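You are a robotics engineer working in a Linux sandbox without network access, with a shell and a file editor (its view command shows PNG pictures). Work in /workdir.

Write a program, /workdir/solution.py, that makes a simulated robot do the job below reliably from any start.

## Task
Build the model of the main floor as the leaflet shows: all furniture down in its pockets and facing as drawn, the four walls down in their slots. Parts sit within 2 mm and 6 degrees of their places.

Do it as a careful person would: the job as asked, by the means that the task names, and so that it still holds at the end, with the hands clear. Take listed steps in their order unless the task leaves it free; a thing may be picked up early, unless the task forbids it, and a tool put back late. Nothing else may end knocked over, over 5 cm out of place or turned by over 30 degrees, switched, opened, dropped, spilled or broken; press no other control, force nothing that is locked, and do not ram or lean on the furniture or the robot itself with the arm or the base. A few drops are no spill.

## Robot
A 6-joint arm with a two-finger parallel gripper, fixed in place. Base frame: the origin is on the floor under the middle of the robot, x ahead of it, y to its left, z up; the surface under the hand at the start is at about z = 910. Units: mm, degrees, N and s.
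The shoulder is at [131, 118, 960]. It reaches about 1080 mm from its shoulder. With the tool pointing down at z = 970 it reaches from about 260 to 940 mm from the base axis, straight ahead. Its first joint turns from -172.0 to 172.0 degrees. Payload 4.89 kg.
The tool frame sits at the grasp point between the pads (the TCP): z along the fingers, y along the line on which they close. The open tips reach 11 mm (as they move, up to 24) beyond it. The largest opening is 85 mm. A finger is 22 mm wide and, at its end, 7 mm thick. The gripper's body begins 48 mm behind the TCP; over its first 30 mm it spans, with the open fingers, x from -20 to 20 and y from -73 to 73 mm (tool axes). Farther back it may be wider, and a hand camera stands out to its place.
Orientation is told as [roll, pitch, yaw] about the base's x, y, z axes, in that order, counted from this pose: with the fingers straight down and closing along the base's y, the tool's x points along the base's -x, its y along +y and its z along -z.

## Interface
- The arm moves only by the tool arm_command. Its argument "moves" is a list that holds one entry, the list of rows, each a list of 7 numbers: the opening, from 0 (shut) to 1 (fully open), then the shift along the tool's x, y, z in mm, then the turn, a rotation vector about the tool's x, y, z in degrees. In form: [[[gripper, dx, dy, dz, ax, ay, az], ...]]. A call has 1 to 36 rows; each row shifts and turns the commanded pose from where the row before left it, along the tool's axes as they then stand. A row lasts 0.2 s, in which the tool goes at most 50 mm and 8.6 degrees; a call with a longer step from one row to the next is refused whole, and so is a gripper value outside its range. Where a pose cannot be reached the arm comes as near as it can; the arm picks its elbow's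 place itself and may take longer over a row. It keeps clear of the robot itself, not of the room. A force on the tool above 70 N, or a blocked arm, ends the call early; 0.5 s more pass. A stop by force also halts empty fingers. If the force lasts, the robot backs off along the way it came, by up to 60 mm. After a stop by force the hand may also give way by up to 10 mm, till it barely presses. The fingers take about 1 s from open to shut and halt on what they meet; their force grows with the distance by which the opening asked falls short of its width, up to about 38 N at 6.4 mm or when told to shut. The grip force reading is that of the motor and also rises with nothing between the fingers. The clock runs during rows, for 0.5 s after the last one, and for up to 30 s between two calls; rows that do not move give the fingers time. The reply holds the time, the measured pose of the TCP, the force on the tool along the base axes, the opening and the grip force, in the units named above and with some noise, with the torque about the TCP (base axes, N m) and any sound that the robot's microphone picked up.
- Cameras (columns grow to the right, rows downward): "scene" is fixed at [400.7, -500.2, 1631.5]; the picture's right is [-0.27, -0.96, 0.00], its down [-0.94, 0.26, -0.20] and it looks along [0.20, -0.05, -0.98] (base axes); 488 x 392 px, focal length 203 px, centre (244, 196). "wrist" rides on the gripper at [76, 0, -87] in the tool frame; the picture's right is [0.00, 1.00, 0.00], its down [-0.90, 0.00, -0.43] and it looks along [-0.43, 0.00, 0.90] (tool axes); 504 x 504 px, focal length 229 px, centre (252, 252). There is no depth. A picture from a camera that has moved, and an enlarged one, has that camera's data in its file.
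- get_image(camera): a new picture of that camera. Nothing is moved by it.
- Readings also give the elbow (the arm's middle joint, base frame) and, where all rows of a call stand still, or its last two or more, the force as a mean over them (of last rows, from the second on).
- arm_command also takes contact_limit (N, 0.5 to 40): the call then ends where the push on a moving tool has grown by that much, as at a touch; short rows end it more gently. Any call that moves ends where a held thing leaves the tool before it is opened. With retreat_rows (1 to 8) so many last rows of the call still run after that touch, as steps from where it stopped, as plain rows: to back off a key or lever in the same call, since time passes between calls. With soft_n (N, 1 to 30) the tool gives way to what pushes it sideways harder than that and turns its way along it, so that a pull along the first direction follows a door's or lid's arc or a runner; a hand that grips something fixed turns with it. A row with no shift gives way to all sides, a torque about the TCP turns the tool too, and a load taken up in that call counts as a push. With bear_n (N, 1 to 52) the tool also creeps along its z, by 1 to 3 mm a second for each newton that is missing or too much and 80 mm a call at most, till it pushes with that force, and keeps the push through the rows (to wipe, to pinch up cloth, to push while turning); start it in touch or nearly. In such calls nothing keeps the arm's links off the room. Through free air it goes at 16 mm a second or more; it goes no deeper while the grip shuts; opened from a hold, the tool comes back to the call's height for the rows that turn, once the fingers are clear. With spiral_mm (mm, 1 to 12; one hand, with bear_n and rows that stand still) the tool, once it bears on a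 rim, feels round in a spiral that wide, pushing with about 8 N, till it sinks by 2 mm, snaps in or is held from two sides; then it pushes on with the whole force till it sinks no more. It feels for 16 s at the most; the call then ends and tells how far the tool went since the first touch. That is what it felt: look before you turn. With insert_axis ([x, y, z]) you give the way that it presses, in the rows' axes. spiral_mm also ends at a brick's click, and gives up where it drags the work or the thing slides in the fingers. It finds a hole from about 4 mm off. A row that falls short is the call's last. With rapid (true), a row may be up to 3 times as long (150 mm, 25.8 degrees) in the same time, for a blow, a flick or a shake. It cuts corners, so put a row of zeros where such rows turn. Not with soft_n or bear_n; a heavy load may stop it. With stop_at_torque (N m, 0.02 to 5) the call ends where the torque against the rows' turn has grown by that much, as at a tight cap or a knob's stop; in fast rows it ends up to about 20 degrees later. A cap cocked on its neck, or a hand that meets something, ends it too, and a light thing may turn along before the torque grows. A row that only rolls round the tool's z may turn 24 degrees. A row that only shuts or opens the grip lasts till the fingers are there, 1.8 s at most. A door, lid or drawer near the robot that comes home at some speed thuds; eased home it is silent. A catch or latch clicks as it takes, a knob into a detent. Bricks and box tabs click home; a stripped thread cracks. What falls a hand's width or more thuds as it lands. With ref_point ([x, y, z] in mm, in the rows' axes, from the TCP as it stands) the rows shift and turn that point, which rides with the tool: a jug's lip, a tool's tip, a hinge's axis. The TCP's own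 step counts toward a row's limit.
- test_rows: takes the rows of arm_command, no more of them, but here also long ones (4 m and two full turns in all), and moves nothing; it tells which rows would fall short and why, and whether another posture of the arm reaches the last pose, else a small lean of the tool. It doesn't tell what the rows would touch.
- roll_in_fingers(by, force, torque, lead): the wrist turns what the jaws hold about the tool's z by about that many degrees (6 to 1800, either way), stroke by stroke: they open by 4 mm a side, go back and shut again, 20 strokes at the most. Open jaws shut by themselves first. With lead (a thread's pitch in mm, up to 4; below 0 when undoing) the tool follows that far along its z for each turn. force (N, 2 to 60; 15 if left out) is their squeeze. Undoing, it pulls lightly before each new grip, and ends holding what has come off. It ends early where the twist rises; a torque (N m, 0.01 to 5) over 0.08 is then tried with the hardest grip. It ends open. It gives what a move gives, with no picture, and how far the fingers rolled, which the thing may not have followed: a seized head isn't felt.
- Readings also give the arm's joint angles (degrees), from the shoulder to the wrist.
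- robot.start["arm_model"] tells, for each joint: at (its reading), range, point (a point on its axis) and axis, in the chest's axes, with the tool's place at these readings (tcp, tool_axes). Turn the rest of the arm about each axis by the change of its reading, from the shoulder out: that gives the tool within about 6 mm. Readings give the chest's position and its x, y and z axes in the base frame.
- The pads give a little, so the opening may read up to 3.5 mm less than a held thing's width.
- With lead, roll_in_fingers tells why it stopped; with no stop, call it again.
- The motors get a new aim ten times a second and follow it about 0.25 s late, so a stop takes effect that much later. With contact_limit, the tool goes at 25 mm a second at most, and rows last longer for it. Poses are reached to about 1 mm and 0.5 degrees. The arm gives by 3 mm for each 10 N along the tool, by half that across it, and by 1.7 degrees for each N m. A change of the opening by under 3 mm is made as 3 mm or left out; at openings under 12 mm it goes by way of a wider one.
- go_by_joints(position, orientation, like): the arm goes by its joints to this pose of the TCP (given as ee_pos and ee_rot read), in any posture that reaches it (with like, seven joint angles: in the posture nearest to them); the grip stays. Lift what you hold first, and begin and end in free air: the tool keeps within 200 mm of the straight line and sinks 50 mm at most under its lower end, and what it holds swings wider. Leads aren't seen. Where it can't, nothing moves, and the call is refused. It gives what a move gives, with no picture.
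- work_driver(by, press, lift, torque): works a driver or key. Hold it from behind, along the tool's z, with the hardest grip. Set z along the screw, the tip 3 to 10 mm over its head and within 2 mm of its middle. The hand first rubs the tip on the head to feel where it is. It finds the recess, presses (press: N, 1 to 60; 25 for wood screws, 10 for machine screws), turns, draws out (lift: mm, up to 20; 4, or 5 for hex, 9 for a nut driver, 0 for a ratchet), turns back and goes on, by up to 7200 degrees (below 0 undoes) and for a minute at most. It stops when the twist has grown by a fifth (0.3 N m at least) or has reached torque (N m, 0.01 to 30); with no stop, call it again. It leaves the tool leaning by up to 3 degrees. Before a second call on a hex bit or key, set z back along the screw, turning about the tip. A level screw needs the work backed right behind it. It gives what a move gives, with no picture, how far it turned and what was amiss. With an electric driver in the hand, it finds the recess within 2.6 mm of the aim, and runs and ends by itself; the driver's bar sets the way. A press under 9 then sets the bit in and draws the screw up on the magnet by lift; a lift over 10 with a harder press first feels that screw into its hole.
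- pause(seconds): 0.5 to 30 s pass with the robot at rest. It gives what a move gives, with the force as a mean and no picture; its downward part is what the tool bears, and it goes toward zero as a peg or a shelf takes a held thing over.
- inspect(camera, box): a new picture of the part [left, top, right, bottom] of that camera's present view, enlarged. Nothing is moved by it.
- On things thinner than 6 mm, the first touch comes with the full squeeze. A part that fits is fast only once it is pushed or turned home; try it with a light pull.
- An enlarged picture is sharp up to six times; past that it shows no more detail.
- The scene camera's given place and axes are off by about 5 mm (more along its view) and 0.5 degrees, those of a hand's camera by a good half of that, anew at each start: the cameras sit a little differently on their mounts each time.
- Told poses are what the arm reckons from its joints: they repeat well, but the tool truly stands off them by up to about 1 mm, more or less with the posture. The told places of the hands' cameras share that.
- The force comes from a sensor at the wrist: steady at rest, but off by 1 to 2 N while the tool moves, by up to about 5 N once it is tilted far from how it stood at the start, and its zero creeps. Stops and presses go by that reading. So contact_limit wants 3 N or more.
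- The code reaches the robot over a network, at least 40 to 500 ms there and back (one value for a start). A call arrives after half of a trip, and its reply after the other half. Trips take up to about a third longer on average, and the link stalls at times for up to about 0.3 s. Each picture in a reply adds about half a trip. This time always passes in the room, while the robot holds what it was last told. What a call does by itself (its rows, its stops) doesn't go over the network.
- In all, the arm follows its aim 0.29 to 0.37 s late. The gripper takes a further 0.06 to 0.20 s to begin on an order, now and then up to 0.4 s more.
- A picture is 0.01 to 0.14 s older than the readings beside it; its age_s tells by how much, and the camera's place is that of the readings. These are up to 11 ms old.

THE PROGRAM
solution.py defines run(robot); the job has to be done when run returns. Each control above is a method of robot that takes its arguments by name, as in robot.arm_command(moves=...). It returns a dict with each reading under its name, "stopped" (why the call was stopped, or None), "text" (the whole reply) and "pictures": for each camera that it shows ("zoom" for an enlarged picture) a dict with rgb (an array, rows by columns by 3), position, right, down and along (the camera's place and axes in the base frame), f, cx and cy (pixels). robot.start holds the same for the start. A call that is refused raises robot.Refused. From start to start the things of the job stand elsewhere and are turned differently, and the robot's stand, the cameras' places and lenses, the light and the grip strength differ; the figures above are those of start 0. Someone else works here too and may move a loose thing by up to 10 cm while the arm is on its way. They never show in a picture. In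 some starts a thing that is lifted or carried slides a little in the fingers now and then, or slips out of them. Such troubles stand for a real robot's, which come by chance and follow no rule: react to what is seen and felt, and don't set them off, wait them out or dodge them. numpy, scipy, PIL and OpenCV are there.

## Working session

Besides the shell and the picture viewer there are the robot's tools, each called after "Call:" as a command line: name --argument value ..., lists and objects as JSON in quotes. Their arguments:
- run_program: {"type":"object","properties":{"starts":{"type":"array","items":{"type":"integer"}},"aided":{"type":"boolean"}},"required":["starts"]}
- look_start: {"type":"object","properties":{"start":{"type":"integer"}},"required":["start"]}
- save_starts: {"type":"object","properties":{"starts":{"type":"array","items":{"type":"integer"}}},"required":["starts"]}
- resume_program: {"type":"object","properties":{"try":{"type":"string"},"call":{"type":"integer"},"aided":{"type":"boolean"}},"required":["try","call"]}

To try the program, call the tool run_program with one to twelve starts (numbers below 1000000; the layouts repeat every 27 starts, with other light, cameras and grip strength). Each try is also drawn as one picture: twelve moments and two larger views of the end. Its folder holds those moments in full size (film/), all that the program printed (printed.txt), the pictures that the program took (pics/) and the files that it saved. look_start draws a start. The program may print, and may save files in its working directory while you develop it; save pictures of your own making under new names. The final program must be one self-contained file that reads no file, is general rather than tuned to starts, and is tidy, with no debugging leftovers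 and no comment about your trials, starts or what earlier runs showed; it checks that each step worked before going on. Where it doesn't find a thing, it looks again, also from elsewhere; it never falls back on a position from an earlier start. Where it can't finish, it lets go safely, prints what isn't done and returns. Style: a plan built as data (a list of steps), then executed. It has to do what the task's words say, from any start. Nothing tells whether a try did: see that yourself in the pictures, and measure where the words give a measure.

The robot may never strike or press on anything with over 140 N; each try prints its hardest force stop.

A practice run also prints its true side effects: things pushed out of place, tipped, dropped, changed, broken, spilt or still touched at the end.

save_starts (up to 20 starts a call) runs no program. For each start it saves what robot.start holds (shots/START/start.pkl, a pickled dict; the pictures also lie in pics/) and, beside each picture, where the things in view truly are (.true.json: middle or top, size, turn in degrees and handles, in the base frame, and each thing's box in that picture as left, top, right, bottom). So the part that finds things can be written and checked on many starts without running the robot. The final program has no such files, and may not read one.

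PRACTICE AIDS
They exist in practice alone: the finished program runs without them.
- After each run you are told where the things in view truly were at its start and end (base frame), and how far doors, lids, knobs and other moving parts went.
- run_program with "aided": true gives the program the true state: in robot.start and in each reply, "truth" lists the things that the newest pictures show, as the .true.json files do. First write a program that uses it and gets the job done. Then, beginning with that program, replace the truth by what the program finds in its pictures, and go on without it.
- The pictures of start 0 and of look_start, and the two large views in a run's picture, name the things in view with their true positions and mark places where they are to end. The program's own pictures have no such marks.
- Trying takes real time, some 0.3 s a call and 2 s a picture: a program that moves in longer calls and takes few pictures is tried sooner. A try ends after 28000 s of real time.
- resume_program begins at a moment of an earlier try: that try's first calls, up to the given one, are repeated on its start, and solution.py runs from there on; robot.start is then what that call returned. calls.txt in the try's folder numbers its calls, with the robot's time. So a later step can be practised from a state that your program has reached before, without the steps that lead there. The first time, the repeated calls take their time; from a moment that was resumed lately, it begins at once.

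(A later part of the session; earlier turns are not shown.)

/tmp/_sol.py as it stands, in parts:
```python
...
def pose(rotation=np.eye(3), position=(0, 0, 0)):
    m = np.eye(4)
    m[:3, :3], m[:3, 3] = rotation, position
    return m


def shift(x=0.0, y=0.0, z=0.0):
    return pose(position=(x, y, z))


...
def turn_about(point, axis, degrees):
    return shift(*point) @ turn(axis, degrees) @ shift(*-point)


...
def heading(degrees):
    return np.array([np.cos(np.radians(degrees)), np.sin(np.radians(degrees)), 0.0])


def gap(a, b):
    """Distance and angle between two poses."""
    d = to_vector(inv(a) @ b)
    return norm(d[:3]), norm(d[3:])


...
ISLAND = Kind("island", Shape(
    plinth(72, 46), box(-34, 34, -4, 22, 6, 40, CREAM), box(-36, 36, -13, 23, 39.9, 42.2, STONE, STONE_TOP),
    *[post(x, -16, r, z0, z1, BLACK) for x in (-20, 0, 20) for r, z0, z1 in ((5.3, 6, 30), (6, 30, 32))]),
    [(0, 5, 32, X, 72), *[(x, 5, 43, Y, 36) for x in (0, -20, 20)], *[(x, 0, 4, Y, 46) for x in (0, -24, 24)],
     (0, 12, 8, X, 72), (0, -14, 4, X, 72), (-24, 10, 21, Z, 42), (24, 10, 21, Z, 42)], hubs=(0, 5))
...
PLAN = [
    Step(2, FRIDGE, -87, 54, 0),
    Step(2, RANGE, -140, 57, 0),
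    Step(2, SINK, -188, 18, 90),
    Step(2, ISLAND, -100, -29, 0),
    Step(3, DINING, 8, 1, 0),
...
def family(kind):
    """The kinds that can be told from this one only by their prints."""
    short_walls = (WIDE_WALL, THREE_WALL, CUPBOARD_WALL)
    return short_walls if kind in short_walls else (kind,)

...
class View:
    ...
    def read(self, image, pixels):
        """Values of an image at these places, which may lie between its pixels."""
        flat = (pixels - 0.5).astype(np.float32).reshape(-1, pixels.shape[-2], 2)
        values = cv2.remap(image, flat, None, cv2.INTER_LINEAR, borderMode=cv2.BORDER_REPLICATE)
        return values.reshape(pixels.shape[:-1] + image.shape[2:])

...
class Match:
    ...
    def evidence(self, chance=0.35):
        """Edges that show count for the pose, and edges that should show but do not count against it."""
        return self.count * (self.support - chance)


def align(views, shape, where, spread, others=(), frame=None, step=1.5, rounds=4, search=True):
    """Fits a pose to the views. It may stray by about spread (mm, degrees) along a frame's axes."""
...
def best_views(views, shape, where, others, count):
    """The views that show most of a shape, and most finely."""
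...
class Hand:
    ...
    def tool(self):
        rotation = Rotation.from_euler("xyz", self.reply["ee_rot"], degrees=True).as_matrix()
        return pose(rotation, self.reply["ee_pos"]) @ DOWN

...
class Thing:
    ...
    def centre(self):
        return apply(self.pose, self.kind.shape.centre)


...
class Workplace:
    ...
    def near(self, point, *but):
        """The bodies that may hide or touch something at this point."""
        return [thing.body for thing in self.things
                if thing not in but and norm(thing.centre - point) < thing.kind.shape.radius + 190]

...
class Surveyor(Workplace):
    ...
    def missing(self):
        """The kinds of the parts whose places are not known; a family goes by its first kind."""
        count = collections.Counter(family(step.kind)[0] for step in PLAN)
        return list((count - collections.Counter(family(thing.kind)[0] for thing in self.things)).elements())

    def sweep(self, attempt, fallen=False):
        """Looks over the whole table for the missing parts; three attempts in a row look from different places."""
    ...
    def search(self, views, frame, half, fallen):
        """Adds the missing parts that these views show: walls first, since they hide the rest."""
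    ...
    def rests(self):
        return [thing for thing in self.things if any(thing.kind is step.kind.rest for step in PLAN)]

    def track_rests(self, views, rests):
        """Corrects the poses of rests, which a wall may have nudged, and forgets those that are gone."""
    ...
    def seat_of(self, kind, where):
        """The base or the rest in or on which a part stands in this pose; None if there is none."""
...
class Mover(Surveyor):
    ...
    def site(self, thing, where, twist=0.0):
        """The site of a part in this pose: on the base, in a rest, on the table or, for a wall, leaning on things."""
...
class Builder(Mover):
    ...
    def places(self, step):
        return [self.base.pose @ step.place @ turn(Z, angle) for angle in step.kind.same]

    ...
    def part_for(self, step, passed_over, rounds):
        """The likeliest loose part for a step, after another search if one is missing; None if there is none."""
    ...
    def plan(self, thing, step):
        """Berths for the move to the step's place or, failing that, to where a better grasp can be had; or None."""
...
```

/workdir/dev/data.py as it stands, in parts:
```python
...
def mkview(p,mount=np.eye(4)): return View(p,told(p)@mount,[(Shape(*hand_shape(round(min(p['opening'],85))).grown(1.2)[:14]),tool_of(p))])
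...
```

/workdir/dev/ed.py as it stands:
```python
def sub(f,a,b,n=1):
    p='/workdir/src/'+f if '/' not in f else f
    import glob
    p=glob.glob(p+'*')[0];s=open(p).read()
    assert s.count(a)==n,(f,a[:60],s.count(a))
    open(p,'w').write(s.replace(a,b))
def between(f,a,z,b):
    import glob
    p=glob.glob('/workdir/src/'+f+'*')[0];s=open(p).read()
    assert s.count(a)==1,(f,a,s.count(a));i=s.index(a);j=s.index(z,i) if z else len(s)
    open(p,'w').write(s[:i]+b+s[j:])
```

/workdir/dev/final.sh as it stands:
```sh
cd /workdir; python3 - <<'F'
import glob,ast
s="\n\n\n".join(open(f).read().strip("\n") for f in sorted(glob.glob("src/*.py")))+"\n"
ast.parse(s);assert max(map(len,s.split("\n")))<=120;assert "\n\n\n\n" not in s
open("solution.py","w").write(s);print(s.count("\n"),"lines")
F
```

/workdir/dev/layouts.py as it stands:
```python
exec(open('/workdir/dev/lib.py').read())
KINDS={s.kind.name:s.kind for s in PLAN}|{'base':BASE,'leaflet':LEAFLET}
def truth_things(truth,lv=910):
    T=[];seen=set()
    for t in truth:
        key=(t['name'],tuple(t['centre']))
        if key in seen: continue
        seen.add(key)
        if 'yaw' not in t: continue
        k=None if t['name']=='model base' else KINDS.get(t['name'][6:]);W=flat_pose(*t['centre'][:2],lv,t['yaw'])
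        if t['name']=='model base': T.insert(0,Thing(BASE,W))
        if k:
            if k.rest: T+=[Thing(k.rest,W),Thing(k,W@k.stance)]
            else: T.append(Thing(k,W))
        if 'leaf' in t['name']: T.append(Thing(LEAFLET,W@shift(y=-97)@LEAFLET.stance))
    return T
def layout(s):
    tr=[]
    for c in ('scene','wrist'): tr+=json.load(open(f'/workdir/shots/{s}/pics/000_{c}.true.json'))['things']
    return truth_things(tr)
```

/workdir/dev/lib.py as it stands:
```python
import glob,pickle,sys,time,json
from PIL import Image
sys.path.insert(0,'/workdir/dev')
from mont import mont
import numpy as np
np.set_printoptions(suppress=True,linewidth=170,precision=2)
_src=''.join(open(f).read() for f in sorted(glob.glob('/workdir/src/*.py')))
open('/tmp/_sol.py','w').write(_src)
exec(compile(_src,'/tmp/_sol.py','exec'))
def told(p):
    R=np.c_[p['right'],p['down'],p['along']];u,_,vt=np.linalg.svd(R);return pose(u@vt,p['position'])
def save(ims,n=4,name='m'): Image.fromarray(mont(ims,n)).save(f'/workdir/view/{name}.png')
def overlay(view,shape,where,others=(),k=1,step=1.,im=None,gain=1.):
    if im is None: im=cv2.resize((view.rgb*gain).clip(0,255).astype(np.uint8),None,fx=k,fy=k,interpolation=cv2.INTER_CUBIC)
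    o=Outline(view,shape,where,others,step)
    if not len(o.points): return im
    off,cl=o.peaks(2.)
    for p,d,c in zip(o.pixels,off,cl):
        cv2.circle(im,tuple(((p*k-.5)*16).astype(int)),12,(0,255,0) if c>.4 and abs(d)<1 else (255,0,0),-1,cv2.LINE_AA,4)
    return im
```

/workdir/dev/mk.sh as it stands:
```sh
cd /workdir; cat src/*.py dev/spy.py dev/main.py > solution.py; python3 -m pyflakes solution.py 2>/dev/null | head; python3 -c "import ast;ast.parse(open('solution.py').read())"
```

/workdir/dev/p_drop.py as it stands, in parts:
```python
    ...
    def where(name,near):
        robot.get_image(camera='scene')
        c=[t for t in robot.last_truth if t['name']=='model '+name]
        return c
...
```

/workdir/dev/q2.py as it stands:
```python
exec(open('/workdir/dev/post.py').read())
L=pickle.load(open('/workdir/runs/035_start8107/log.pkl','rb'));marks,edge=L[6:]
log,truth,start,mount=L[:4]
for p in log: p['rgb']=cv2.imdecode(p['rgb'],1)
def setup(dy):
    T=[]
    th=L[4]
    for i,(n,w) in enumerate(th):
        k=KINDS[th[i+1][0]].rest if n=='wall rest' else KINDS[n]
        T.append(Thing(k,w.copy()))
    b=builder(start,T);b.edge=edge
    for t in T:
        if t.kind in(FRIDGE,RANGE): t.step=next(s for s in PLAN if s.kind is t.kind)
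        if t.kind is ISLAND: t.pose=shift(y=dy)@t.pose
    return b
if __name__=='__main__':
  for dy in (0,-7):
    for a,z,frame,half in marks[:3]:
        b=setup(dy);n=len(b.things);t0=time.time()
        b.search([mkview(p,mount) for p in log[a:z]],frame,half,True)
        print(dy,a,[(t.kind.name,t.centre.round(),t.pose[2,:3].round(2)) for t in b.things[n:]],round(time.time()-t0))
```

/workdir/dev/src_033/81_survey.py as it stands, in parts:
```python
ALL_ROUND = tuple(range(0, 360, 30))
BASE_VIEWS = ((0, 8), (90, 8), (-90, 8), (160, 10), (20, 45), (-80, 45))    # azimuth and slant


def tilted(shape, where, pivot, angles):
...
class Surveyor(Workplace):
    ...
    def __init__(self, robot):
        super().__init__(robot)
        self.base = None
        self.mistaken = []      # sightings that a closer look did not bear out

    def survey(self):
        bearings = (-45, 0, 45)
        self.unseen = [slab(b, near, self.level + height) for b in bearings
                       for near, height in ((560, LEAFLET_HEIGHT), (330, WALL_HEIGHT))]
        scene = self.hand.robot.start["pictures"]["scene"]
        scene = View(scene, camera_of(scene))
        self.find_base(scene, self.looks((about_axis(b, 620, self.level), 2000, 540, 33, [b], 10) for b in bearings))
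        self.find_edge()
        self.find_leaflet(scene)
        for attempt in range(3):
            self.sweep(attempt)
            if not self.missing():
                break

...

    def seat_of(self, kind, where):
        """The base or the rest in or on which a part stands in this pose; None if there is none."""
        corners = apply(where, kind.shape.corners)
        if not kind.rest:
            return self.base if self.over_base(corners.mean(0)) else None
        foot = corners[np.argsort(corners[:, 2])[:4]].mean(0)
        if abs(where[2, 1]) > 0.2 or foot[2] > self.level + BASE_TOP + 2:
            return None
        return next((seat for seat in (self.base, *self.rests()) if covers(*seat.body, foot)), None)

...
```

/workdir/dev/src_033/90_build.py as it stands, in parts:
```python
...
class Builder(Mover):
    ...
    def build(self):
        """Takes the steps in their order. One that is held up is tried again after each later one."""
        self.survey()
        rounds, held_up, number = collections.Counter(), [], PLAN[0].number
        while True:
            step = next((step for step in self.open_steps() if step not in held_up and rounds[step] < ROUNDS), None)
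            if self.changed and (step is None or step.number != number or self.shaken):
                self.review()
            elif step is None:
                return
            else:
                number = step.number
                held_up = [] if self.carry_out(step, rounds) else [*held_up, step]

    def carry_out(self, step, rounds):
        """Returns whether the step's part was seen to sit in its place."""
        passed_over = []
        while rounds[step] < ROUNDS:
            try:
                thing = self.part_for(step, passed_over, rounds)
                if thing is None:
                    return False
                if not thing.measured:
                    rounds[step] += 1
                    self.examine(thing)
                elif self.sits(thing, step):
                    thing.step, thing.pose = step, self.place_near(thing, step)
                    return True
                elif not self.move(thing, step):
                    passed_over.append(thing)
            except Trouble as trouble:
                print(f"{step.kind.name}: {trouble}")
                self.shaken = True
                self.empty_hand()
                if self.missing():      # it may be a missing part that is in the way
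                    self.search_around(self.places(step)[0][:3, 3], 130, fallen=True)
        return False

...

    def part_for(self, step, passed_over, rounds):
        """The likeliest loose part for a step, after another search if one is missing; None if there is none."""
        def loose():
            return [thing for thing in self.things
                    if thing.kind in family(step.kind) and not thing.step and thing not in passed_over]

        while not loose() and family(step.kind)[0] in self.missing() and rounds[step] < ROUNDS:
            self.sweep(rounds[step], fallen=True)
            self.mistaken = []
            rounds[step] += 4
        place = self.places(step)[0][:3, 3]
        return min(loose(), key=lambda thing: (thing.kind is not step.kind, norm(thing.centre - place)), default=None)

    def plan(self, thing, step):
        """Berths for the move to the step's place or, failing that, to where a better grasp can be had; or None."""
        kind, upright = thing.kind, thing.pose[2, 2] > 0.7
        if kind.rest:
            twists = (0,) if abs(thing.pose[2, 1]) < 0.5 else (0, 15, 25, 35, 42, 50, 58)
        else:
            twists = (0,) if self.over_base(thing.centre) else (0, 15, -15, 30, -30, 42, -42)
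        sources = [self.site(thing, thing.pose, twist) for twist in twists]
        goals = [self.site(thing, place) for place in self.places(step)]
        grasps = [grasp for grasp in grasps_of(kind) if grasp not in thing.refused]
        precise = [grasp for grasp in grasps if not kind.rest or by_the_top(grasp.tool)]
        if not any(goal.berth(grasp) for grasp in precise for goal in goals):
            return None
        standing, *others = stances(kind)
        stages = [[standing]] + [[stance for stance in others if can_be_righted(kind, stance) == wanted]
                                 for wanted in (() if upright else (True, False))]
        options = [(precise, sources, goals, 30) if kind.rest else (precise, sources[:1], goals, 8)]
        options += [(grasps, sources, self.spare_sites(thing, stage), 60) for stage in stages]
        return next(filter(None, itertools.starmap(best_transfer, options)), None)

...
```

```bash
cd /workdir; cat > dev/q3.py <<'E'
exec(open('/workdir/dev/q2.py').read().split("if __name__")[0])
rng=np.random.default_rng(0)
b=setup(0)
for a,z,frame,half in marks[:4]:
    views=[mkview(p,mount) for p in log[a:z]]
    for t in b.things:
        if t.kind.rest or t.step or t.kind.name not in [s.kind.name for s in PLAN]: continue
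        shape=t.kind.shape;others=b.near(t.centre,t);out=[]
        for d in (0,7,15,25,50):
            w=shift(*d*heading(rng.uniform(0,360)))@turn_about(t.centre,Z,rng.normal()*d*.7)@t.pose
            seen=best_views(views,shape,w,others,3)
            ms=[align(seen,shape,w,(wd,wd,.3,0,0,wd),others,step=min(3,shape.radius/15)) for wd in (1.5,8)]
            out.append(' '.join('%.2f/%3d(%2.0f)'%(m.support,m.count,gap(m.pose,t.pose)[0]) for m in ms))
        if seen: print(a,'%-12s'%t.kind.name,' | '.join(out))
E
python3 dev/q3.py
```

```text
13 island       0.76/436( 1) 0.76/436( 1) | 0.25/450( 9) 0.76/436( 1) | 0.40/398(15) 0.47/439( 7) | 0.13/431(24) 0.13/380(36) | 0.09/341(48) 0.08/324(59)
16 island       0.71/322( 1) 0.71/322( 1) | 0.19/329( 8) 0.72/322( 1) | 0.14/326(12) 0.72/322( 1) | 0.07/325(25) 0.22/326(14) | 0.12/294(51) 0.15/292(60)
16 dining table 0.80/180( 1) 0.81/180( 1) | 0.19/191( 8) 0.80/181( 1) | 0.15/179(12) 0.80/181( 1) | 0.04/172(25) 0.12/172(16) | 0.07/166(47) 0.09/171(46)
16 chair        0.63/ 27( 0) 0.63/ 27( 0) | 0.36/ 51( 6) 0.37/ 51( 5) | 0.20/ 74(15) 0.20/ 83(18) | 0.03/ 81(25) 0.23/ 92(13) | 0.07/213(51) 0.09/192(60)
16 chair        0.00/  0( 0) 0.00/  0( 0) | 0.00/  0( 7) 0.00/  0( 7) | 0.08/  4(15) 0.00/  0(15) | 0.02/ 36(25) 0.04/ 70(35) | 0.07/ 74(50) 0.07/ 74(50)
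19 island       0.63/246( 1) 0.62/246( 1) | 0.20/194( 7) 0.67/185( 1) | 0.16/249(13) 0.28/247( 9) | 0.10/302(24) 0.21/268(13) | 0.12/283(51) 0.15/281(43)
19 dining table 0.83/186( 1) 0.84/187( 1) | 0.18/186( 6) 0.83/187( 1) | 0.13/176(15) 0.65/188( 1) | 0.06/172(24) 0.12/188(17) | 0.06/189(47) 0.06/185(46)
19 chair        0.70/263( 1) 0.70/264( 1) | 0.36/250( 5) 0.71/264( 1) | 0.17/260(13) 0.70/265( 1) | 0.10/255(26) 0.12/244(26) | 0.06/159(50) 0.06/158(53)
19 chair        0.66/197( 0) 0.66/197( 0) | 0.37/195( 4) 0.70/200( 0) | 0.12/204(16) 0.69/201( 0) | 0.09/256(27) 0.11/238(33) | 0.07/229(52) 0.10/205(58)
19 chair        0.71/172( 0) 0.71/172( 0) | 0.39/184( 4) 0.71/172( 0) | 0.08/165(17) 0.69/172( 0) | 0.11/108(26) 0.14/130(22) | 0.07/ 65(50) 0.07/ 44(47)
19 sofa         0.87/231( 1) 0.87/231( 1) | 0.32/203( 9) 0.87/231( 1) | 0.21/196(15) 0.87/231( 1) | 0.17/181(24) 0.30/214(14) | 0.12/297(47) 0.16/248(41)
19 coffee table 0.69/336( 1) 0.69/335( 1) | 0.24/339( 7) 0.69/335( 1) | 0.11/351(11) 0.69/336( 1) | 0.18/340(25) 0.19/315(35) | 0.07/312(48) 0.16/371(38)
19 lamp table   0.78/116( 1) 0.78/116( 1) | 0.29/120( 5) 0.60/114( 1) | 0.11/ 98(16) 0.20/ 98(18) | 0.08/ 91(26) 0.20/104(17) | 0.04/153(49) 0.04/142(53)
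19 chair        0.80/ 46( 1) 0.78/ 47( 1) | 0.36/ 47( 5) 0.40/ 49(13) | 0.13/ 42(15) 0.50/ 46( 6) | 0.12/ 39(24) 0.11/ 37(37) | 0.05/115(50) 0.07/100(38)
33 island       0.67/299( 1) 0.67/299( 1) | 0.59/303( 1) 0.67/300( 1) | 0.15/306(13) 0.17/351( 9) | 0.13/354(25) 0.25/311(17) | 0.10/366(50) 0.15/414(56)
33 dining table 0.80/142( 1) 0.80/142( 1) | 0.16/141( 6) 0.80/144( 1) | 0.08/141(15) 0.80/139( 1) | 0.07/124(27) 0.16/142(16) | 0.07/135(48) 0.11/147(47)
33 chair        0.71/120( 1) 0.71/120( 1) | 0.36/131( 5) 0.71/120( 1) | 0.07/131(15) 0.21/159( 9) | 0.13/103(25) 0.32/113(12) | 0.03/158(51) 0.05/180(37)
33 chair        0.81/135( 0) 0.81/135( 0) | 0.47/145( 6) 0.81/135( 0) | 0.13/144(18) 0.82/135( 0) | 0.10/131(23) 0.17/119(20) | 0.11/219(49) 0.15/178(61)
33 chair        0.74/106( 0) 0.74/106( 0) | 0.31/120( 6) 0.73/108( 0) | 0.13/120(14) 0.73/107( 0) | 0.15/151(24) 0.16/145(24) | 0.05/136(49) 0.08/139(57)
33 sofa         0.72/610( 1) 0.72/610( 1) | 0.37/606( 3) 0.72/610( 1) | 0.22/464(17) 0.74/466( 1) | 0.29/599(23) 0.39/602(11) | 0.07/570(49) 0.10/563(46)
33 coffee table 0.73/298( 1) 0.73/299( 1) | 0.34/313( 6) 0.73/299( 1) | 0.14/301(15) 0.73/299( 1) | 0.16/358(25) 0.24/365(22) | 0.08/326(48) 0.09/316(47)
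33 lamp table   0.65/214( 1) 0.66/212( 1) | 0.23/220( 6) 0.67/212( 1) | 0.14/242(16) 0.68/213( 1) | 0.15/164(24) 0.10/150(34) | 0.04/134(51) 0.07/123(55)
33 chair        0.70/292( 2) 0.70/291( 2) | 0.23/290( 5) 0.70/290( 2) | 0.13/298(16) 0.70/291( 2) | 0.11/343(23) 0.15/305(18) | 0.05/208(50) 0.05/179(54)
```

```bash
cd /workdir; cat dev/data.py; cat dev/t8.py | head -40; cat dev/drop.py; grep -n "track_rests\|sweep(" src/*.py dev/spy.py
```

```text
exec(open('/workdir/dev/lib.py').read())
import os
STARTS=[0,1,10,11,13,14,15,19,21,25]
KINDS={s.kind.name:s.kind for s in PLAN}
def tool_of(p): return pose(Rotation.from_euler('xyz',p['ee_rot'],degrees=True).as_matrix(),p['ee_pos'])@DOWN
def mkview(p,mount=np.eye(4)): return View(p,told(p)@mount,[(Shape(*hand_shape(round(min(p['opening'],85))).grown(1.2)[:14]),tool_of(p))])
def load(s):
    log,truth,start=pickle.load(open(f'/workdir/runs/008_start{s}/log.pkl','rb'))
    b=[t for t in truth if t['name']=='model base'][0];f=f'/tmp/cal{s}.pkl'
    if not os.path.exists(f):
        t=time.time();c=calibrate([mkview(p) for p in log[1:7]],flat_pose(*b['centre'][:2],910,b['yaw']));pickle.dump(c,open(f,'wb'))
        print(s,to_vector(c[0]),to_vector(inv(flat_pose(*b['centre'][:2],910,b['yaw']))@c[1]),round(c[2],2),round(time.time()-t,1))
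    mount,base,_=pickle.load(open(f,'rb'));lv=base[2,3]
    T=[Thing(BASE,base)]
    for t in truth:
        k=KINDS.get(t['name'][6:])
        if k:
            W=flat_pose(*t['centre'][:2],lv,t['yaw'])
            if k.rest: T+=[Thing(k.rest,W),Thing(k,W@k.stance)]
            else: T.append(Thing(k,W))
        if 'leaf' in t['name']: T.append(Thing(LEAFLET,flat_pose(*t['centre'][:2],lv,t['yaw'])@shift(y=-97)@LEAFLET.stance))
    return [mkview(p,mount) for p in log],T,start
exec(open('/workdir/dev/layouts.py').read())
for s,name,r0 in ((4,'island',903),(8,'chair',915),(15,'sofa',1044),(22,'chair',870),(24,'chair',917),(25,'sofa',1029),(10,'sofa',1018),(21,'sofa',1027),(11,'sofa',1008),(14,'coffee table',1006)):
    T=layout(s);base=T[0];ahead=bearing(base.pose[:3,3]-SHOULDER);table=slab(ahead,260,910)
    th=min((t for t in T if t.kind.name==name),key=lambda t:abs(norm((t.pose[:3,3]-SHOULDER)[:2])-r0))
    k=[st.kind for st in PLAN].index(th.kind);done=[st.kind for st in PLAN[:k]]
    rest=[t for t in T if t is not th and t.kind not in done]
    nb=[(t.kind.name[:8],(turn(Z,-bearing(th.centre-SHOULDER))[:2,:2]@(t.centre-th.centre)[:2]).round()) for t in rest if norm(t.centre-th.centre)<190 and t.kind.name!='wall rest']
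    print(s,name,'yaw rel',round(bearing(th.pose[:,0])-bearing(th.centre-SHOULDER))%360,nb)
    for label,bodies in (('alone',[]),('all',[t.body for t in rest])):
        for tw in (0,10,-10,20,-20,30,-30):
            for g in grasps_of(th.kind):
                p=apply(th.pose@g.tool,10*Z);W=shift(*p)@turn(Z,tw)@shift(*-p)@th.pose
                b=find_berth(th.kind.shape,W,g,bodies,[table])
                if b: print('   ',label,'tw',tw,'cost %.1f %.1f'%(g.cost,b.cost),apply(g.tool,(tip_reach(g.width)-10)*Z).round(),g.width,joints_for(b.tool).round());break
            if b and tw==0: break
def inject(robot):
    import zlib
    rng=np.random.default_rng(zlib.crc32(str(robot.start['pictures']['scene']['position']).encode()))
    names=list(rng.permutation([s.kind.name for s in PLAN if s.kind.rest])[:NDROP]);fb=Builder.bring
    def br(b,sites):
        if b.load.kind.name in names:
            names.remove(b.load.kind.name);at=rng.uniform(0,1)
            def hook(kw):
                rows=[list(r) for r in kw['moves'][0]];k=int(at*max(len(rows)-2,1));g=min(1,(b.grasp.width+12)/WIDEST)
                rows=rows[:k]+[[g]+r[1:] for r in rows[k:k+2]]
                robot.hook=None;robot.arm_command(moves=[rows]);robot.arm_command(moves=[[[g]+[0]*6]*2])
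                r=robot.arm_command(moves=[[[0.]+[0]*6]]);print(f'   [{robot.n}] LET GO {b.load.kind.name} row {k}/{len(kw["moves"][0])}')
                return dict(r,stopped='the held thing left the tool (practice)')
            robot.hook=hook
        return fb(b,sites)
    Builder.bring=br
NDROP=1
src/81_survey.py:33:            self.sweep(attempt)
src/81_survey.py:122:    def sweep(self, attempt, fallen=False):
src/81_survey.py:171:                self.track_rests(views, self.rests())
src/81_survey.py:184:    def track_rests(self, views, rests):
src/90_build.py:240:        self.track_rests([view], [rest])
src/90_build.py:400:            self.sweep(rounds[step], fallen=True)
```

```bash
cd /workdir; cat > /tmp/e.py <<'E'
exec(open('/workdir/dev/ed.py').read())
sub('81','''                self.track_rests(views, self.rests())
''','''                loose = [thing for thing in self.things if thing.kind in furniture and not thing.step]
                self.track(views, self.rests() + loose)
''')
between('81','    def track_rests(','    def seat_of(','''    def track(self, views, things):
        """Corrects the poses of things that a part may have nudged, and forgets those that are gone."""
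        for thing in things:
            shape, others = thing.kind.shape, self.near(thing.centre, thing)
            seen_in, step = best_views(views, shape, thing.pose, others, 3), min(shape.radius / 18, 3)
            first, *more = (align(seen_in, shape, thing.pose @ shift(y=y), (wide, wide, 0.3, 0, 0, wide), others,
                                  step=step) for y, wide in ((0, 1.5), (0, 8), (-20, 8), (20, 8)))
            match = max([first, *more], key=lambda match: match.evidence() + 10 * (match is first))
            if match.support > 0.45 and match.count > 40:
                thing.pose, thing.measured = match.pose, False
            elif first.support < 0.25 and first.count > 150 and not self.load:
                self.things.remove(thing)

''')
sub('90','self.track_rests([view], [rest])','self.track([view], [rest])')
sub('81','''        for attempt in range(3):
            self.sweep(attempt)
''','''        for _ in SWEEPS:
            self.sweep(fallen=False)
''')
sub('81','''    def sweep(self, attempt, fallen=False):
        """Looks over the whole table for the missing parts; three attempts in a row look from different places."""
        span, further, slant = ((55, 0, 0), (62, 70, 12), (69, -50, 24))[attempt % 3]
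''','''    def sweep(self, fallen):
        """Looks over the whole table for the missing parts, from other places than the last time."""
        span, further, slant = next(self.sweeps)
''')
sub('81','''(-80, 45))    # azimuth and slant
''','''(-80, 45))    # azimuth and slant
SWEEPS = ((55, 0, 0), (62, 70, 12), (69, -50, 24))      # how far to each side, how much further out, and the slant
''')
sub('81','''        self.base = None
''','''        self.base, self.sweeps = None, itertools.cycle(SWEEPS)
''')
sub('90','''        rounds, held_up, number = collections.Counter(), [], PLAN[0].number
''','''        rounds, held_up, late, number = collections.Counter(), set(), set(), PLAN[0].number
''')
sub('90','''                held_up = [] if self.carry_out(step, rounds) else [*held_up, step]

    def carry_out(self, step, rounds):
        """Returns whether the step's part was seen to sit in its place."""
''','''                done = self.carry_out(step, rounds, sweeps=1 if step in late else len(SWEEPS))
                held_up = set() if done else held_up | {step}
                late |= held_up

    def carry_out(self, step, rounds, sweeps):
        """Returns whether the step's part was seen to sit in its place. A missing one is worth so many sweeps."""
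''')
sub('90','''                thing = self.part_for(step, passed_over, rounds)
                if thing is None:
                    return False
                if not thing.measured:
''','''                thing = self.part_for(step, passed_over)
                if thing is None:
                    if not sweeps or family(step.kind)[0] not in self.missing():
                        return False
                    sweeps -= 1
                    self.sweep(fallen=True)
                    self.mistaken = []
                elif not thing.measured:
''')
between('90','    def part_for(','    def plan(','''    def part_for(self, step, passed_over):
        """The likeliest loose part for a step; None if there is none."""
        loose = [thing for thing in self.things
                 if thing.kind in family(step.kind) and not thing.step and thing not in passed_over]
        place = self.places(step)[0][:3, 3]
        return min(loose, key=lambda thing: (thing.kind is not step.kind, norm(thing.centre - place)), default=None)

''')
E
python3 /tmp/e.py; bash dev/final.sh; cat > dev/q4.py <<'E'
exec(open('/workdir/dev/q2.py').read().split("if __name__")[0])
for dy in (0,-7,-15,-30,-60):
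    for a,z,frame,half in marks[:3]:
        b=setup(dy);old={t:t.pose.copy() for t in b.things};t0=time.time()
        b.search([mkview(p,mount) for p in log[a:z]],frame,half,True)
        print(dy,a,'new',[(t.kind.name,t.centre.round()) for t in b.things if t not in old],'gone',[t.kind.name for t in old if t not in b.things],'moved',[(t.kind.name,round(gap(t.pose,old[t])[0])) for t in b.things if t in old and gap(t.pose,old[t])[0]>2.5],round(time.time()-t0),flush=True)
E
python3 dev/q4.py
```

```text
2327 lines
0 13 new [('sink counter', array([831., 247., 924.]))] gone [] moved [] 12
0 16 new [('sink counter', array([831., 247., 924.]))] gone [] moved [] 14
0 19 new [('sink counter', array([830., 247., 924.]))] gone [] moved [] 25
-7 13 new [('sink counter', array([831., 247., 924.]))] gone [] moved [('island', 8)] 11
-7 16 new [('sink counter', array([831., 247., 924.]))] gone [] moved [('island', 8)] 14
-7 19 new [('sink counter', array([830., 247., 924.]))] gone [] moved [('island', 8)] 24
-15 13 new [] gone [] moved [('island', 8)] 27
-15 16 new [('sink counter', array([837., 203., 924.]))] gone [] moved [('island', 9)] 27
-15 19 new [('sink counter', array([830., 247., 924.])), ('island', array([815., 308., 933.]))] gone ['island'] moved [] 46
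-30 13 new [('island', array([815., 308., 933.])), ('sink counter', array([831., 247., 924.]))] gone ['island'] moved [] 28
-30 16 new [('sink counter', array([837., 203., 924.]))] gone [] moved [] 21
-30 19 new [('sink counter', array([830., 247., 924.])), ('island', array([815., 308., 933.]))] gone ['island'] moved [] 49
-60 13 new [('island', array([815., 308., 933.])), ('sink counter', array([831., 247., 924.]))] gone ['island'] moved [] 27
-60 16 new [('island', array([814., 308., 934.])), ('sink counter', array([831., 247., 924.]))] gone ['island'] moved [] 31
-60 19 new [('sink counter', array([830., 247., 924.])), ('island', array([815., 308., 933.]))] gone ['island'] moved [] 46
```

```bash
cd /workdir; cat > /tmp/e.py <<'E'
exec(open('/workdir/dev/ed.py').read())
sub('81','''            first, *more = (align(seen_in, shape, thing.pose @ shift(y=y), (wide, wide, 0.3, 0, 0, wide), others,
                                  step=step) for y, wide in ((0, 1.5), (0, 8), (-20, 8), (20, 8)))
            match = max([first, *more], key=lambda match: match.evidence() + 10 * (match is first))
''','''            match = first = align(seen_in, shape, thing.pose, (1.5, 1.5, 0.3, 0, 0, 1.5), others, step=step)
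            if first.support < 0.6:
                more = (align(seen_in, shape, thing.pose @ shift(*aside), (8, 8, 0.3, 0, 0, 8), others, step=step)
                        for aside in (0 * X, -20 * Y, 20 * Y, -20 * X, 20 * X))
                match = max([first, *more], key=lambda match: match.evidence() + 10 * (match is first))
''')
E
python3 /tmp/e.py; bash dev/final.sh; sed -n '/def track(/,/def seat_of/p' src/81_survey.py; sed -i 's/for dy in (0,-7,-15,-30,-60)/for dy in (0,-4,-7,-11,-15,-22,-30)/' dev/q4.py; timeout 560 python3 dev/q4.py
```

```text
2329 lines
    def track(self, views, things):
        """Corrects the poses of things that a part may have nudged, and forgets those that are gone."""
        for thing in things:
            shape, others = thing.kind.shape, self.near(thing.centre, thing)
            seen_in, step = best_views(views, shape, thing.pose, others, 3), min(shape.radius / 18, 3)
            match = first = align(seen_in, shape, thing.pose, (1.5, 1.5, 0.3, 0, 0, 1.5), others, step=step)
            if first.support < 0.6:
                more = (align(seen_in, shape, thing.pose @ shift(*aside), (8, 8, 0.3, 0, 0, 8), others, step=step)
                        for aside in (0 * X, -20 * Y, 20 * Y, -20 * X, 20 * X))
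                match = max([first, *more], key=lambda match: match.evidence() + 10 * (match is first))
            if match.support > 0.45 and match.count > 40:
                thing.pose, thing.measured = match.pose, False
            elif first.support < 0.25 and first.count > 150 and not self.load:
                self.things.remove(thing)

    def seat_of(self, kind, where):
0 13 new [('sink counter', array([831., 247., 924.]))] gone [] moved [] 8
0 16 new [('sink counter', array([831., 247., 924.]))] gone [] moved [] 11
0 19 new [('sink counter', array([830., 247., 924.]))] gone [] moved [] 16
-4 13 new [('sink counter', array([831., 247., 924.]))] gone [] moved [('island', 5)] 8
-4 16 new [('sink counter', array([831., 247., 924.]))] gone [] moved [('island', 5)] 10
-4 19 new [('sink counter', array([830., 247., 924.]))] gone [] moved [('island', 5)] 18
-7 13 new [('sink counter', array([831., 247., 924.]))] gone [] moved [('island', 8)] 10
-7 16 new [('sink counter', array([831., 247., 924.]))] gone [] moved [('island', 8)] 11
-7 19 new [('sink counter', array([830., 247., 924.]))] gone [] moved [('island', 8)] 18
-11 13 new [('sink counter', array([831., 247., 924.]))] gone [] moved [('island', 12)] 9
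-11 16 new [('sink counter', array([831., 247., 924.]))] gone [] moved [('island', 12)] 10
-11 19 new [('sink counter', array([830., 247., 924.]))] gone [] moved [('island', 12)] 18
-15 13 new [('sink counter', array([831., 247., 924.]))] gone [] moved [('island', 16)] 9
-15 16 new [('sink counter', array([831., 247., 924.]))] gone [] moved [('island', 16)] 9
-15 19 new [('sink counter', array([830., 247., 924.]))] gone [] moved [('island', 16)] 17
-22 13 new [('sink counter', array([831., 247., 924.]))] gone [] moved [('island', 23)] 10
-22 16 new [('sink counter', array([831., 247., 924.]))] gone [] moved [('island', 23)] 11
-22 19 new [('sink counter', array([830., 247., 924.]))] gone [] moved [('island', 23)] 19
-30 13 new [('sink counter', array([831., 247., 924.]))] gone [] moved [('island', 31)] 10
-30 16 new [('sink counter', array([831., 247., 924.]))] gone [] moved [('island', 31)] 12
-30 19 new [('sink counter', array([830., 247., 924.]))] gone [] moved [('island', 31)] 19
```

```bash
cd /workdir; cat > dev/q5.py <<'E'
exec(open('/workdir/dev/q2.py').read().split("if __name__")[0])
a,z,frame,half=marks[0]
b=setup(-7);b.search([mkview(p,mount) for p in log[a:z]],frame,half,True)
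t=b.things[-1]
for k in range(2):
    t0=time.time();r=b.plan(t,PLAN[2])
    print(r and (r[0].grasp.width,r[0].cost,np.degrees(np.arccos(-r[0].tool[2,2])),r[0].site.twist,r[1].site.where[:3,3],r[1].site.where[2,:3]),time.time()-t0)
    b.things=[x for x in b.things if x.kind is not ISLAND]
E
python3 dev/q5.py; bash dev/mk.sh
```

```text
(42, np.float64(1.5942952622093851), np.float64(0.8274179427506761), 0, array([689.62, 393.83, 924.04]), array([ 0., -1.,  0.])) 27.000243186950684
(42, np.float64(3.2776837507983863), np.float64(20.18626509544627), 15, array([676.41, 407.52, 963.04]), array([-1.,  0.,  0.])) 16.352602005004883
```

Call:
run_program --starts '[8107,14003,15125,16222,17330,18441]' --aided false

```text
start 8107: the program ran to its end; ended at 1810 s after 656 calls; force stops 0; side effects: none; picture: runs/036_start8107/film.png
truly, at the start (base frame, mm): model base middle [689.0, -60.0, 920.0], turned -88.0 degrees; model sink counter middle [753.0, 390.0, 935.0], turned -94.0 degrees; model range middle [620.0, 407.0, 935.0], turned 39.0 degrees; model fridge middle [478.0, -176.0, 947.0], turned -97.0 degrees; model island middle [815.0, 300.0, 931.0], turned -80.0 degrees; model dining table middle [533.0, 351.0, 928.0], turned -11.0 degrees; model chair middle [449.0, -296.0, 931.0], turned 148.0 degrees; model chair middle [533.0, -16.0, 931.0], turned 8.0 degrees; model chair middle [480.0, 231.0, 931.0], turned 93.0 degrees; model sofa middle [919.0, -499.0, 929.0], turned 157.0 degrees; model coffee table middle [558.0, -315.0, 921.0], turned 39.0 degrees; model lamp table middle [771.0, -454.0, 933.0], turned -171.0 degrees; model mirror wall middle [848.0, -221.0, 977.0], turned -87.0 degrees; model cupboard wall middle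 [827.0, 4.0, 977.0], turned -92.0 degrees; model wide window wall middle [703.0, 225.0, 977.0], turned 32.0 degrees; model three window wall middle [666.0, -392.0, 977.0], turned 9.0 degrees
truly, at the end (base frame, mm): model base middle [689.0, -60.0, 920.0], turned -88.0 degrees; model sink counter middle [701.0, 128.0, 949.0], turned 2.0 degrees; model range middle [742.0, 82.0, 949.0], turned -88.0 degrees; model fridge middle [740.0, 29.0, 961.0], turned -88.0 degrees; model island middle [657.0, 40.0, 945.0], turned -88.0 degrees; model dining table middle [690.0, -68.0, 942.0], turned -178.0 degrees; model chair middle [651.0, -68.0, 945.0], turned 92.0 degrees; model chair middle [691.0, -108.0, 945.0], turned -178.0 degrees; model chair middle [730.0, -66.0, 945.0], turned -88.0 degrees; model chair middle [689.0, -28.0, 945.0], turned 2.0 degrees; model sofa middle [716.0, -198.0, 943.0], turned -88.0 degrees; model coffee table middle [692.0, -178.0, 935.0], turned -89.0 degrees; model lamp table middle [746.0, -120.0, 947.0], turned -88.0 degrees; model mirror wall middle [766.0, -129.0, 979.0], turned -88.0 degrees; model cupboard wall middle [760.0, 74.0, 979.0], turned -88.0 degrees; model wide window wall middle [685.0, 146.0, 979.0], turned 2.0 degrees
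[0 p0 129s] survey edge [ -0.34 236.  ] level 912.4 n=22 missing []
dining table: it slipped out of the fingers
[200 p81 613s] feel_in stopped in row 3: it sank and bears agai
   [194] taps [6.4, 6.3, 6.4, 6.4, 6.2, 6.6, 0.5] True
   [249] STOP stopped in row 15: the held thing left the tool; the commanded pose is now the measured one [-1.1 -0.8 -0.6]
chair: it slipped out of the fingers
[262 p105 774s] plan lean 40 w20 tw0 cost 8.2+2.0+0.6 STAGE
   [289] STOP stopped in row 8: the held thing left the tool; the commanded pose is now the measured one [-1.3 -0.1 -1.1]
chair: it slipped out of the fingers
[334 p132 974s] plan lean 20 w20 tw0 cost 0.8+0.9+0.5 STAGE
   [387] taps [7.3, 7.4, 1.9, 1.9] True
   [533] rim 3.7
[605 p226 1907s] review wide window wall
[615 p231 1933s] straighten wide window wall
[627 p234 1960s] review three window wall
[637 p239 1994s] straighten three window wall
peak MB 574

start 14003: the program ran to its end; ended at 1570 s after 551 calls; force stops 0; side effects: none; picture: runs/036_start14003/film.png
truly, at the start (base frame, mm): model base middle [583.0, -330.0, 920.0], turned -135.0 degrees; model sink counter middle [994.0, -112.0, 935.0], turned -28.0 degrees; model range middle [493.0, -203.0, 935.0], turned -11.0 degrees; model fridge middle [250.0, -422.0, 947.0], turned -157.0 degrees; model island middle [669.0, 90.0, 931.0], turned 14.0 degrees; model dining table middle [453.0, -62.0, 928.0], turned 137.0 degrees; model chair middle [317.0, -646.0, 931.0], turned 168.0 degrees; model chair middle [317.0, -328.0, 931.0], turned 8.0 degrees; model chair middle [816.0, -135.0, 931.0], turned 31.0 degrees; model chair middle [905.0, 31.0, 931.0], turned -78.0 degrees; model sofa middle [436.0, -687.0, 929.0], turned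 51.0 degrees; model coffee table middle [184.0, -566.0, 921.0], turned -88.0 degrees; model lamp table middle [560.0, -771.0, 933.0], turned -45.0 degrees; model mirror wall middle [641.0, -491.0, 977.0], turned -141.0 degrees; model cupboard wall middle [790.0, -323.0, 977.0], turned -137.0 degrees; model wide window wall middle [711.0, -65.0, 977.0], turned -47.0 degrees
truly, at the end (base frame, mm): model base middle [583.0, -331.0, 920.0], turned -135.0 degrees; model sink counter middle [728.0, -209.0, 949.0], turned -45.0 degrees; model range middle [722.0, -270.0, 949.0], turned -134.0 degrees; model fridge middle [683.0, -306.0, 961.0], turned -134.0 degrees; model island middle [632.0, -238.0, 945.0], turned -135.0 degrees; model dining table middle [578.0, -337.0, 942.0], turned 135.0 degrees; model chair middle [550.0, -366.0, 945.0], turned 136.0 degrees; model chair middle [607.0, -365.0, 945.0], turned -135.0 degrees; model chair middle [606.0, -308.0, 945.0], turned -45.0 degrees; model chair middle [550.0, -309.0, 945.0], turned 46.0 degrees; model sofa middle [501.0, -446.0, 943.0], turned -135.0 degrees; model coffee table middle [500.0, -414.0, 935.0], turned -135.0 degrees; model lamp table middle [579.0, -413.0, 947.0], turned -45.0 degrees; model mirror wall middle [587.0, -434.0, 979.0], turned -135.0 degrees; model cupboard wall middle [729.0, -289.0, 979.0], turned -135.0 degrees; model wide window wall middle [730.0, -186.0, 979.0], turned -45.0 degrees
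[0 p0 117s] survey edge [-45.17 203.  ] level 910.4 n=22 missing []
   [197] taps [5.1, 5.3, 6.0, 6.0, 0.1, 0.0] True
   [273] taps [5.7, 6.8, 0.7, 0.7] True
sofa: it cannot be set down there as it lies in the fingers
sofa: it cannot be set down there as it lies in the fingers
[442 p167 1469s] straighten mirror wall
peak MB 571

start 15125: the program ran to its end; ended at 1423 s after 536 calls; force stops 0; side effects: none; picture: runs/036_start15125/film.png
truly, at the start (base frame, mm): model base middle [683.0, -157.0, 920.0], turned -92.0 degrees; model sink counter middle [704.0, 221.0, 935.0], turned 153.0 degrees; model range middle [554.0, -155.0, 935.0], turned 84.0 degrees; model island middle [866.0, 241.0, 931.0], turned 129.0 degrees; model dining table middle [430.0, -16.0, 928.0], turned -141.0 degrees; model chair middle [511.0, -361.0, 931.0], turned 72.0 degrees; model chair middle [459.0, -163.0, 931.0], turned 168.0 degrees; model chair middle [540.0, 113.0, 931.0], turned -161.0 degrees; model chair middle [913.0, 140.0, 931.0], turned -144.0 degrees; model sofa middle [821.0, -556.0, 929.0], turned 6.0 degrees; model coffee table middle [642.0, -579.0, 921.0], turned 121.0 degrees; model mirror wall middle [865.0, -263.0, 977.0], turned -87.0 degrees; model cupboard wall middle [839.0, 20.0, 977.0], turned -80.0 degrees; model wide window wall middle [689.0, 132.0, 977.0], turned -4.0 degrees; model three window wall middle [674.0, -453.0, 977.0], turned -4.0 degrees
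truly, at the end (base frame, mm): model base middle [683.0, -157.0, 920.0], turned -92.0 degrees; model sink counter middle [708.0, 30.0, 949.0], turned -2.0 degrees; model range middle [744.0, -18.0, 949.0], turned -92.0 degrees; model fridge middle [740.0, -72.0, 961.0], turned -92.0 degrees; model island middle [658.0, -56.0, 945.0], turned -92.0 degrees; model dining table middle [684.0, -165.0, 942.0], turned 178.0 degrees; model chair middle [682.0, -205.0, 945.0], turned 178.0 degrees; model chair middle [724.0, -166.0, 945.0], turned -92.0 degrees; model chair middle [685.0, -125.0, 945.0], turned -2.0 degrees; model chair middle [644.0, -163.0, 945.0], turned 88.0 degrees; model sofa middle [702.0, -297.0, 943.0], turned -92.0 degrees; model coffee table middle [679.0, -274.0, 935.0], turned 88.0 degrees; model lamp table middle [736.0, -221.0, 947.0], turned 178.0 degrees; model mirror wall middle [756.0, -230.0, 979.0], turned -92.0 degrees; model cupboard wall middle [763.0, -28.0, 979.0], turned -92.0 degrees; model wide window wall middle [692.0, 49.0, 979.0], turned -2.0 degrees
truly, parts that move: middle island unit drawer slides from 0 (shut) to 475 (open) mm: 0 at the start, 0 to 0 on the way, 0 at the end
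[53 p25 151s] search missing ['fridge']
[0 p0 207s] survey edge [ -0.1 239. ] level 911.6 n=22 missing []
   [310] taps [7.3, 8.1, 2.2, 2.1] True
   [342] taps [6.5, 6.5, 0.8, 0.8] True
   [370] taps [4.8, -1.0, -1.0] True
   [423] rim 2.7
   [483] rim 9.6
   [515] rim 10.0
peak MB 568

start 16222: the program ran to its end; ended at 1368 s after 521 calls; force stops 0; side effects: none; picture: runs/036_start16222/film.png
truly, at the start (base frame, mm): model base middle [487.0, -231.0, 920.0], turned 129.0 degrees; model sink counter middle [693.0, 70.0, 935.0], turned -111.0 degrees; model range middle [877.0, 94.0, 935.0], turned -70.0 degrees; model fridge middle [376.0, -439.0, 947.0], turned 43.0 degrees; model island middle [870.0, -149.0, 931.0], turned 74.0 degrees; model dining table middle [904.0, -45.0, 928.0], turned -74.0 degrees; model chair middle [678.0, -715.0, 931.0], turned -94.0 degrees; model chair middle [654.0, -636.0, 931.0], turned 64.0 degrees; model chair middle [753.0, -282.0, 931.0], turned -136.0 degrees; model chair middle [814.0, -79.0, 931.0], turned -28.0 degrees; model sofa middle [337.0, -758.0, 929.0], turned 114.0 degrees; model coffee table middle [384.0, -613.0, 921.0], turned 135.0 degrees; model lamp table middle [446.0, -424.0, 933.0], turned -34.0 degrees; model mirror wall middle [719.0, -510.0, 977.0], turned -131.0 degrees; model cupboard wall middle [790.0, -345.0, 977.0], turned -138.0 degrees; model wide window wall middle [652.0, -71.0, 977.0], turned -57.0 degrees
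truly, at the end (base frame, mm): model base middle [487.0, -231.0, 920.0], turned 129.0 degrees; model sink counter middle [592.0, -388.0, 949.0], turned -140.0 degrees; model range middle [532.0, -375.0, 949.0], turned 130.0 degrees; model fridge middle [501.0, -332.0, 961.0], turned 129.0 degrees; model island middle [573.0, -290.0, 945.0], turned 129.0 degrees; model dining table middle [480.0, -225.0, 942.0], turned -140.0 degrees; model chair middle [511.0, -200.0, 945.0], turned -51.0 degrees; model chair middle [455.0, -195.0, 945.0], turned 40.0 degrees; model chair middle [450.0, -251.0, 945.0], turned 130.0 degrees; model chair middle [506.0, -256.0, 945.0], turned -141.0 degrees; model sofa middle [381.0, -139.0, 943.0], turned 130.0 degrees; model coffee table middle [413.0, -140.0, 935.0], turned 129.0 degrees; model lamp table middle [405.0, -218.0, 947.0], turned -50.0 degrees; model mirror wall middle [384.0, -224.0, 979.0], turned 129.0 degrees; model cupboard wall middle [512.0, -380.0, 979.0], turned 129.0 degrees; model wide window wall middle [615.0, -392.0, 979.0], turned 39.0 degrees
[0 p0 136s] survey edge [-45.38 203.  ] level 911.0 n=22 missing []
[236 p94 656s] plan lean 60 w20 tw-30 cost 9.4+7.3+0.5 STAGE
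   [426] rim 5.9
[470 p177 1407s] straighten wide window wall
   [500] rim -4.7
peak MB 571

start 17330: the program ran to its end; ended at 1622 s after 578 calls; force stops 0; side effects: none; picture: runs/036_start17330/film.png
truly, at the start (base frame, mm): model base middle [613.0, 11.0, 920.0], turned 171.0 degrees; model sink counter middle [888.0, 306.0, 935.0], turned -19.0 degrees; model range middle [671.0, 342.0, 935.0], turned -163.0 degrees; model fridge middle [755.0, -497.0, 947.0], turned 129.0 degrees; model island middle [763.0, 452.0, 931.0], turned 17.0 degrees; model dining table middle [475.0, 216.0, 928.0], turned -41.0 degrees; model chair middle [696.0, -182.0, 931.0], turned -148.0 degrees; model chair middle [490.0, -264.0, 931.0], turned 143.0 degrees; model chair middle [794.0, 272.0, 931.0], turned -122.0 degrees; model chair middle [783.0, 317.0, 931.0], turned 145.0 degrees; model sofa middle [900.0, -431.0, 929.0], turned 53.0 degrees; model coffee table middle [637.0, -457.0, 921.0], turned -106.0 degrees; model lamp table middle [656.0, -577.0, 933.0], turned -107.0 degrees; model mirror wall middle [928.0, -188.0, 977.0], turned -69.0 degrees; model cupboard wall middle [896.0, 42.0, 977.0], turned -81.0 degrees; model wide window wall middle [694.0, 201.0, 977.0], turned -20.0 degrees
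truly, at the end (base frame, mm): model base middle [607.0, 9.0, 920.0], turned 171.0 degrees; model sink counter middle [791.0, -37.0, 949.0], turned -99.0 degrees; model range middle [738.0, -69.0, 949.0], turned 171.0 degrees; model fridge middle [686.0, -57.0, 961.0], turned 171.0 degrees; model island middle [710.0, 22.0, 945.0], turned 171.0 degrees; model dining table middle [599.0, 9.0, 942.0], turned -99.0 degrees; model chair middle [593.0, -31.0, 945.0], turned 171.0 degrees; model chair middle [638.0, 3.0, 945.0], turned -99.0 degrees; model chair middle [560.0, 15.0, 945.0], turned 81.0 degrees; model chair middle [605.0, 48.0, 945.0], turned -9.0 degrees; model sofa middle [467.0, 7.0, 943.0], turned 171.0 degrees; model coffee table middle [491.0, 28.0, 935.0], turned -9.0 degrees; model lamp table middle [538.0, -36.0, 947.0], turned -99.0 degrees; model mirror wall middle [526.0, -54.0, 979.0], turned 171.0 degrees; model cupboard wall middle [727.0, -86.0, 979.0], turned 171.0 degrees; model wide window wall middle [811.0, -25.0, 979.0], turned -99.0 degrees
[0 p0 127s] survey edge [  0.19 287.  ] level 910.4 n=22 missing []
[149 p59 424s] feel_in timeout
   [143] taps [5.1, 5.1, 5.1, 5.4, 5.1, 5.3, 4.5] False
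   [156 p60] base jump 2.6 6.7 -0.1 0.0 0.0 2.5
[168 p61 514s] feel_in timeout
   [156] taps [4.2, 4.1, 4.3, 4.2, 4.2, 4.1, 3.9, 3.9, 3.9, 3.9, 3.9, 3.8, 3.2] True
   [174 p62] base jump 2.6 -3.6 0.5 0.0 0.0 -2.8
   [264] STOP stopped in row 20: the held thing left the tool; the commanded pose is now the measured one [-1.  -0.5 -0.5]
chair: it slipped out of the fingers
[277 p102 834s] plan lean 10 w20 tw0 cost 13.6+2.5+1.7 STAGE
[296 p107 902s] plan lean 39 w20 tw0 cost 7.8+2.2+0.5 STAGE
   [557] rim 3.9
peak MB 573

start 18441: the program ran to its end; ended at 1438 s after 538 calls; force stops 0; side effects: none; picture: runs/036_start18441/film.png
truly, at the start (base frame, mm): model base middle [561.0, -380.0, 920.0], turned -136.0 degrees; model sink counter middle [633.0, -54.0, 935.0], turned 160.0 degrees; model range middle [999.0, -170.0, 935.0], turned -150.0 degrees; model fridge middle [198.0, -650.0, 947.0], turned 139.0 degrees; model island middle [949.0, -19.0, 931.0], turned 34.0 degrees; model dining table middle [967.0, -256.0, 928.0], turned -156.0 degrees; model chair middle [198.0, -794.0, 931.0], turned 90.0 degrees; model chair middle [281.0, -495.0, 931.0], turned -95.0 degrees; model chair middle [674.0, -133.0, 931.0], turned -83.0 degrees; model chair middle [838.0, -146.0, 931.0], turned 153.0 degrees; model sofa middle [428.0, -840.0, 929.0], turned 179.0 degrees; model coffee table middle [232.0, -419.0, 921.0], turned 17.0 degrees; model lamp table middle [431.0, -648.0, 933.0], turned 126.0 degrees; model mirror wall middle [631.0, -630.0, 977.0], turned -157.0 degrees; model cupboard wall middle [825.0, -382.0, 977.0], turned -130.0 degrees; model wide window wall middle [794.0, -224.0, 977.0], turned -26.0 degrees
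truly, at the end (base frame, mm): model base middle [561.0, -380.0, 920.0], turned -136.0 degrees; model sink counter middle [708.0, -262.0, 949.0], turned -46.0 degrees; model range middle [701.0, -322.0, 949.0], turned -136.0 degrees; model fridge middle [660.0, -358.0, 961.0], turned -136.0 degrees; model island middle [611.0, -289.0, 945.0], turned -135.0 degrees; model dining table middle [556.0, -386.0, 942.0], turned 134.0 degrees; model chair middle [528.0, -358.0, 945.0], turned 44.0 degrees; model chair middle [527.0, -414.0, 945.0], turned 134.0 degrees; model chair middle [583.0, -415.0, 945.0], turned -136.0 degrees; model chair middle [584.0, -358.0, 945.0], turned -46.0 degrees; model sofa middle [477.0, -494.0, 943.0], turned -136.0 degrees; model coffee table middle [476.0, -462.0, 935.0], turned 44.0 degrees; model lamp table middle [555.0, -462.0, 947.0], turned 44.0 degrees; model mirror wall middle [562.0, -483.0, 979.0], turned -136.0 degrees; model cupboard wall middle [707.0, -342.0, 979.0], turned -136.0 degrees; model wide window wall middle [710.0, -238.0, 979.0], turned -46.0 degrees
[51 p25 132s] search missing ['range']
[0 p0 184s] survey edge [-45.06 254.  ] level 912.1 n=22 missing []
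   [126] taps [5.4, 5.1, 1.1, 1.0] True
   [177] rim -2.5
[271 p106 749s] feel_in stopped in row 3: it sank and bears agai
   [259] taps [4.3, 4.3, 4.0, 4.0, 4.2, 4.2, 4.2, 4.2, 4.1, 4.1, 4.1, 4.1, -2.0] True
   [295] taps [5.4, 0.3, 0.2] True
peak MB 563
```

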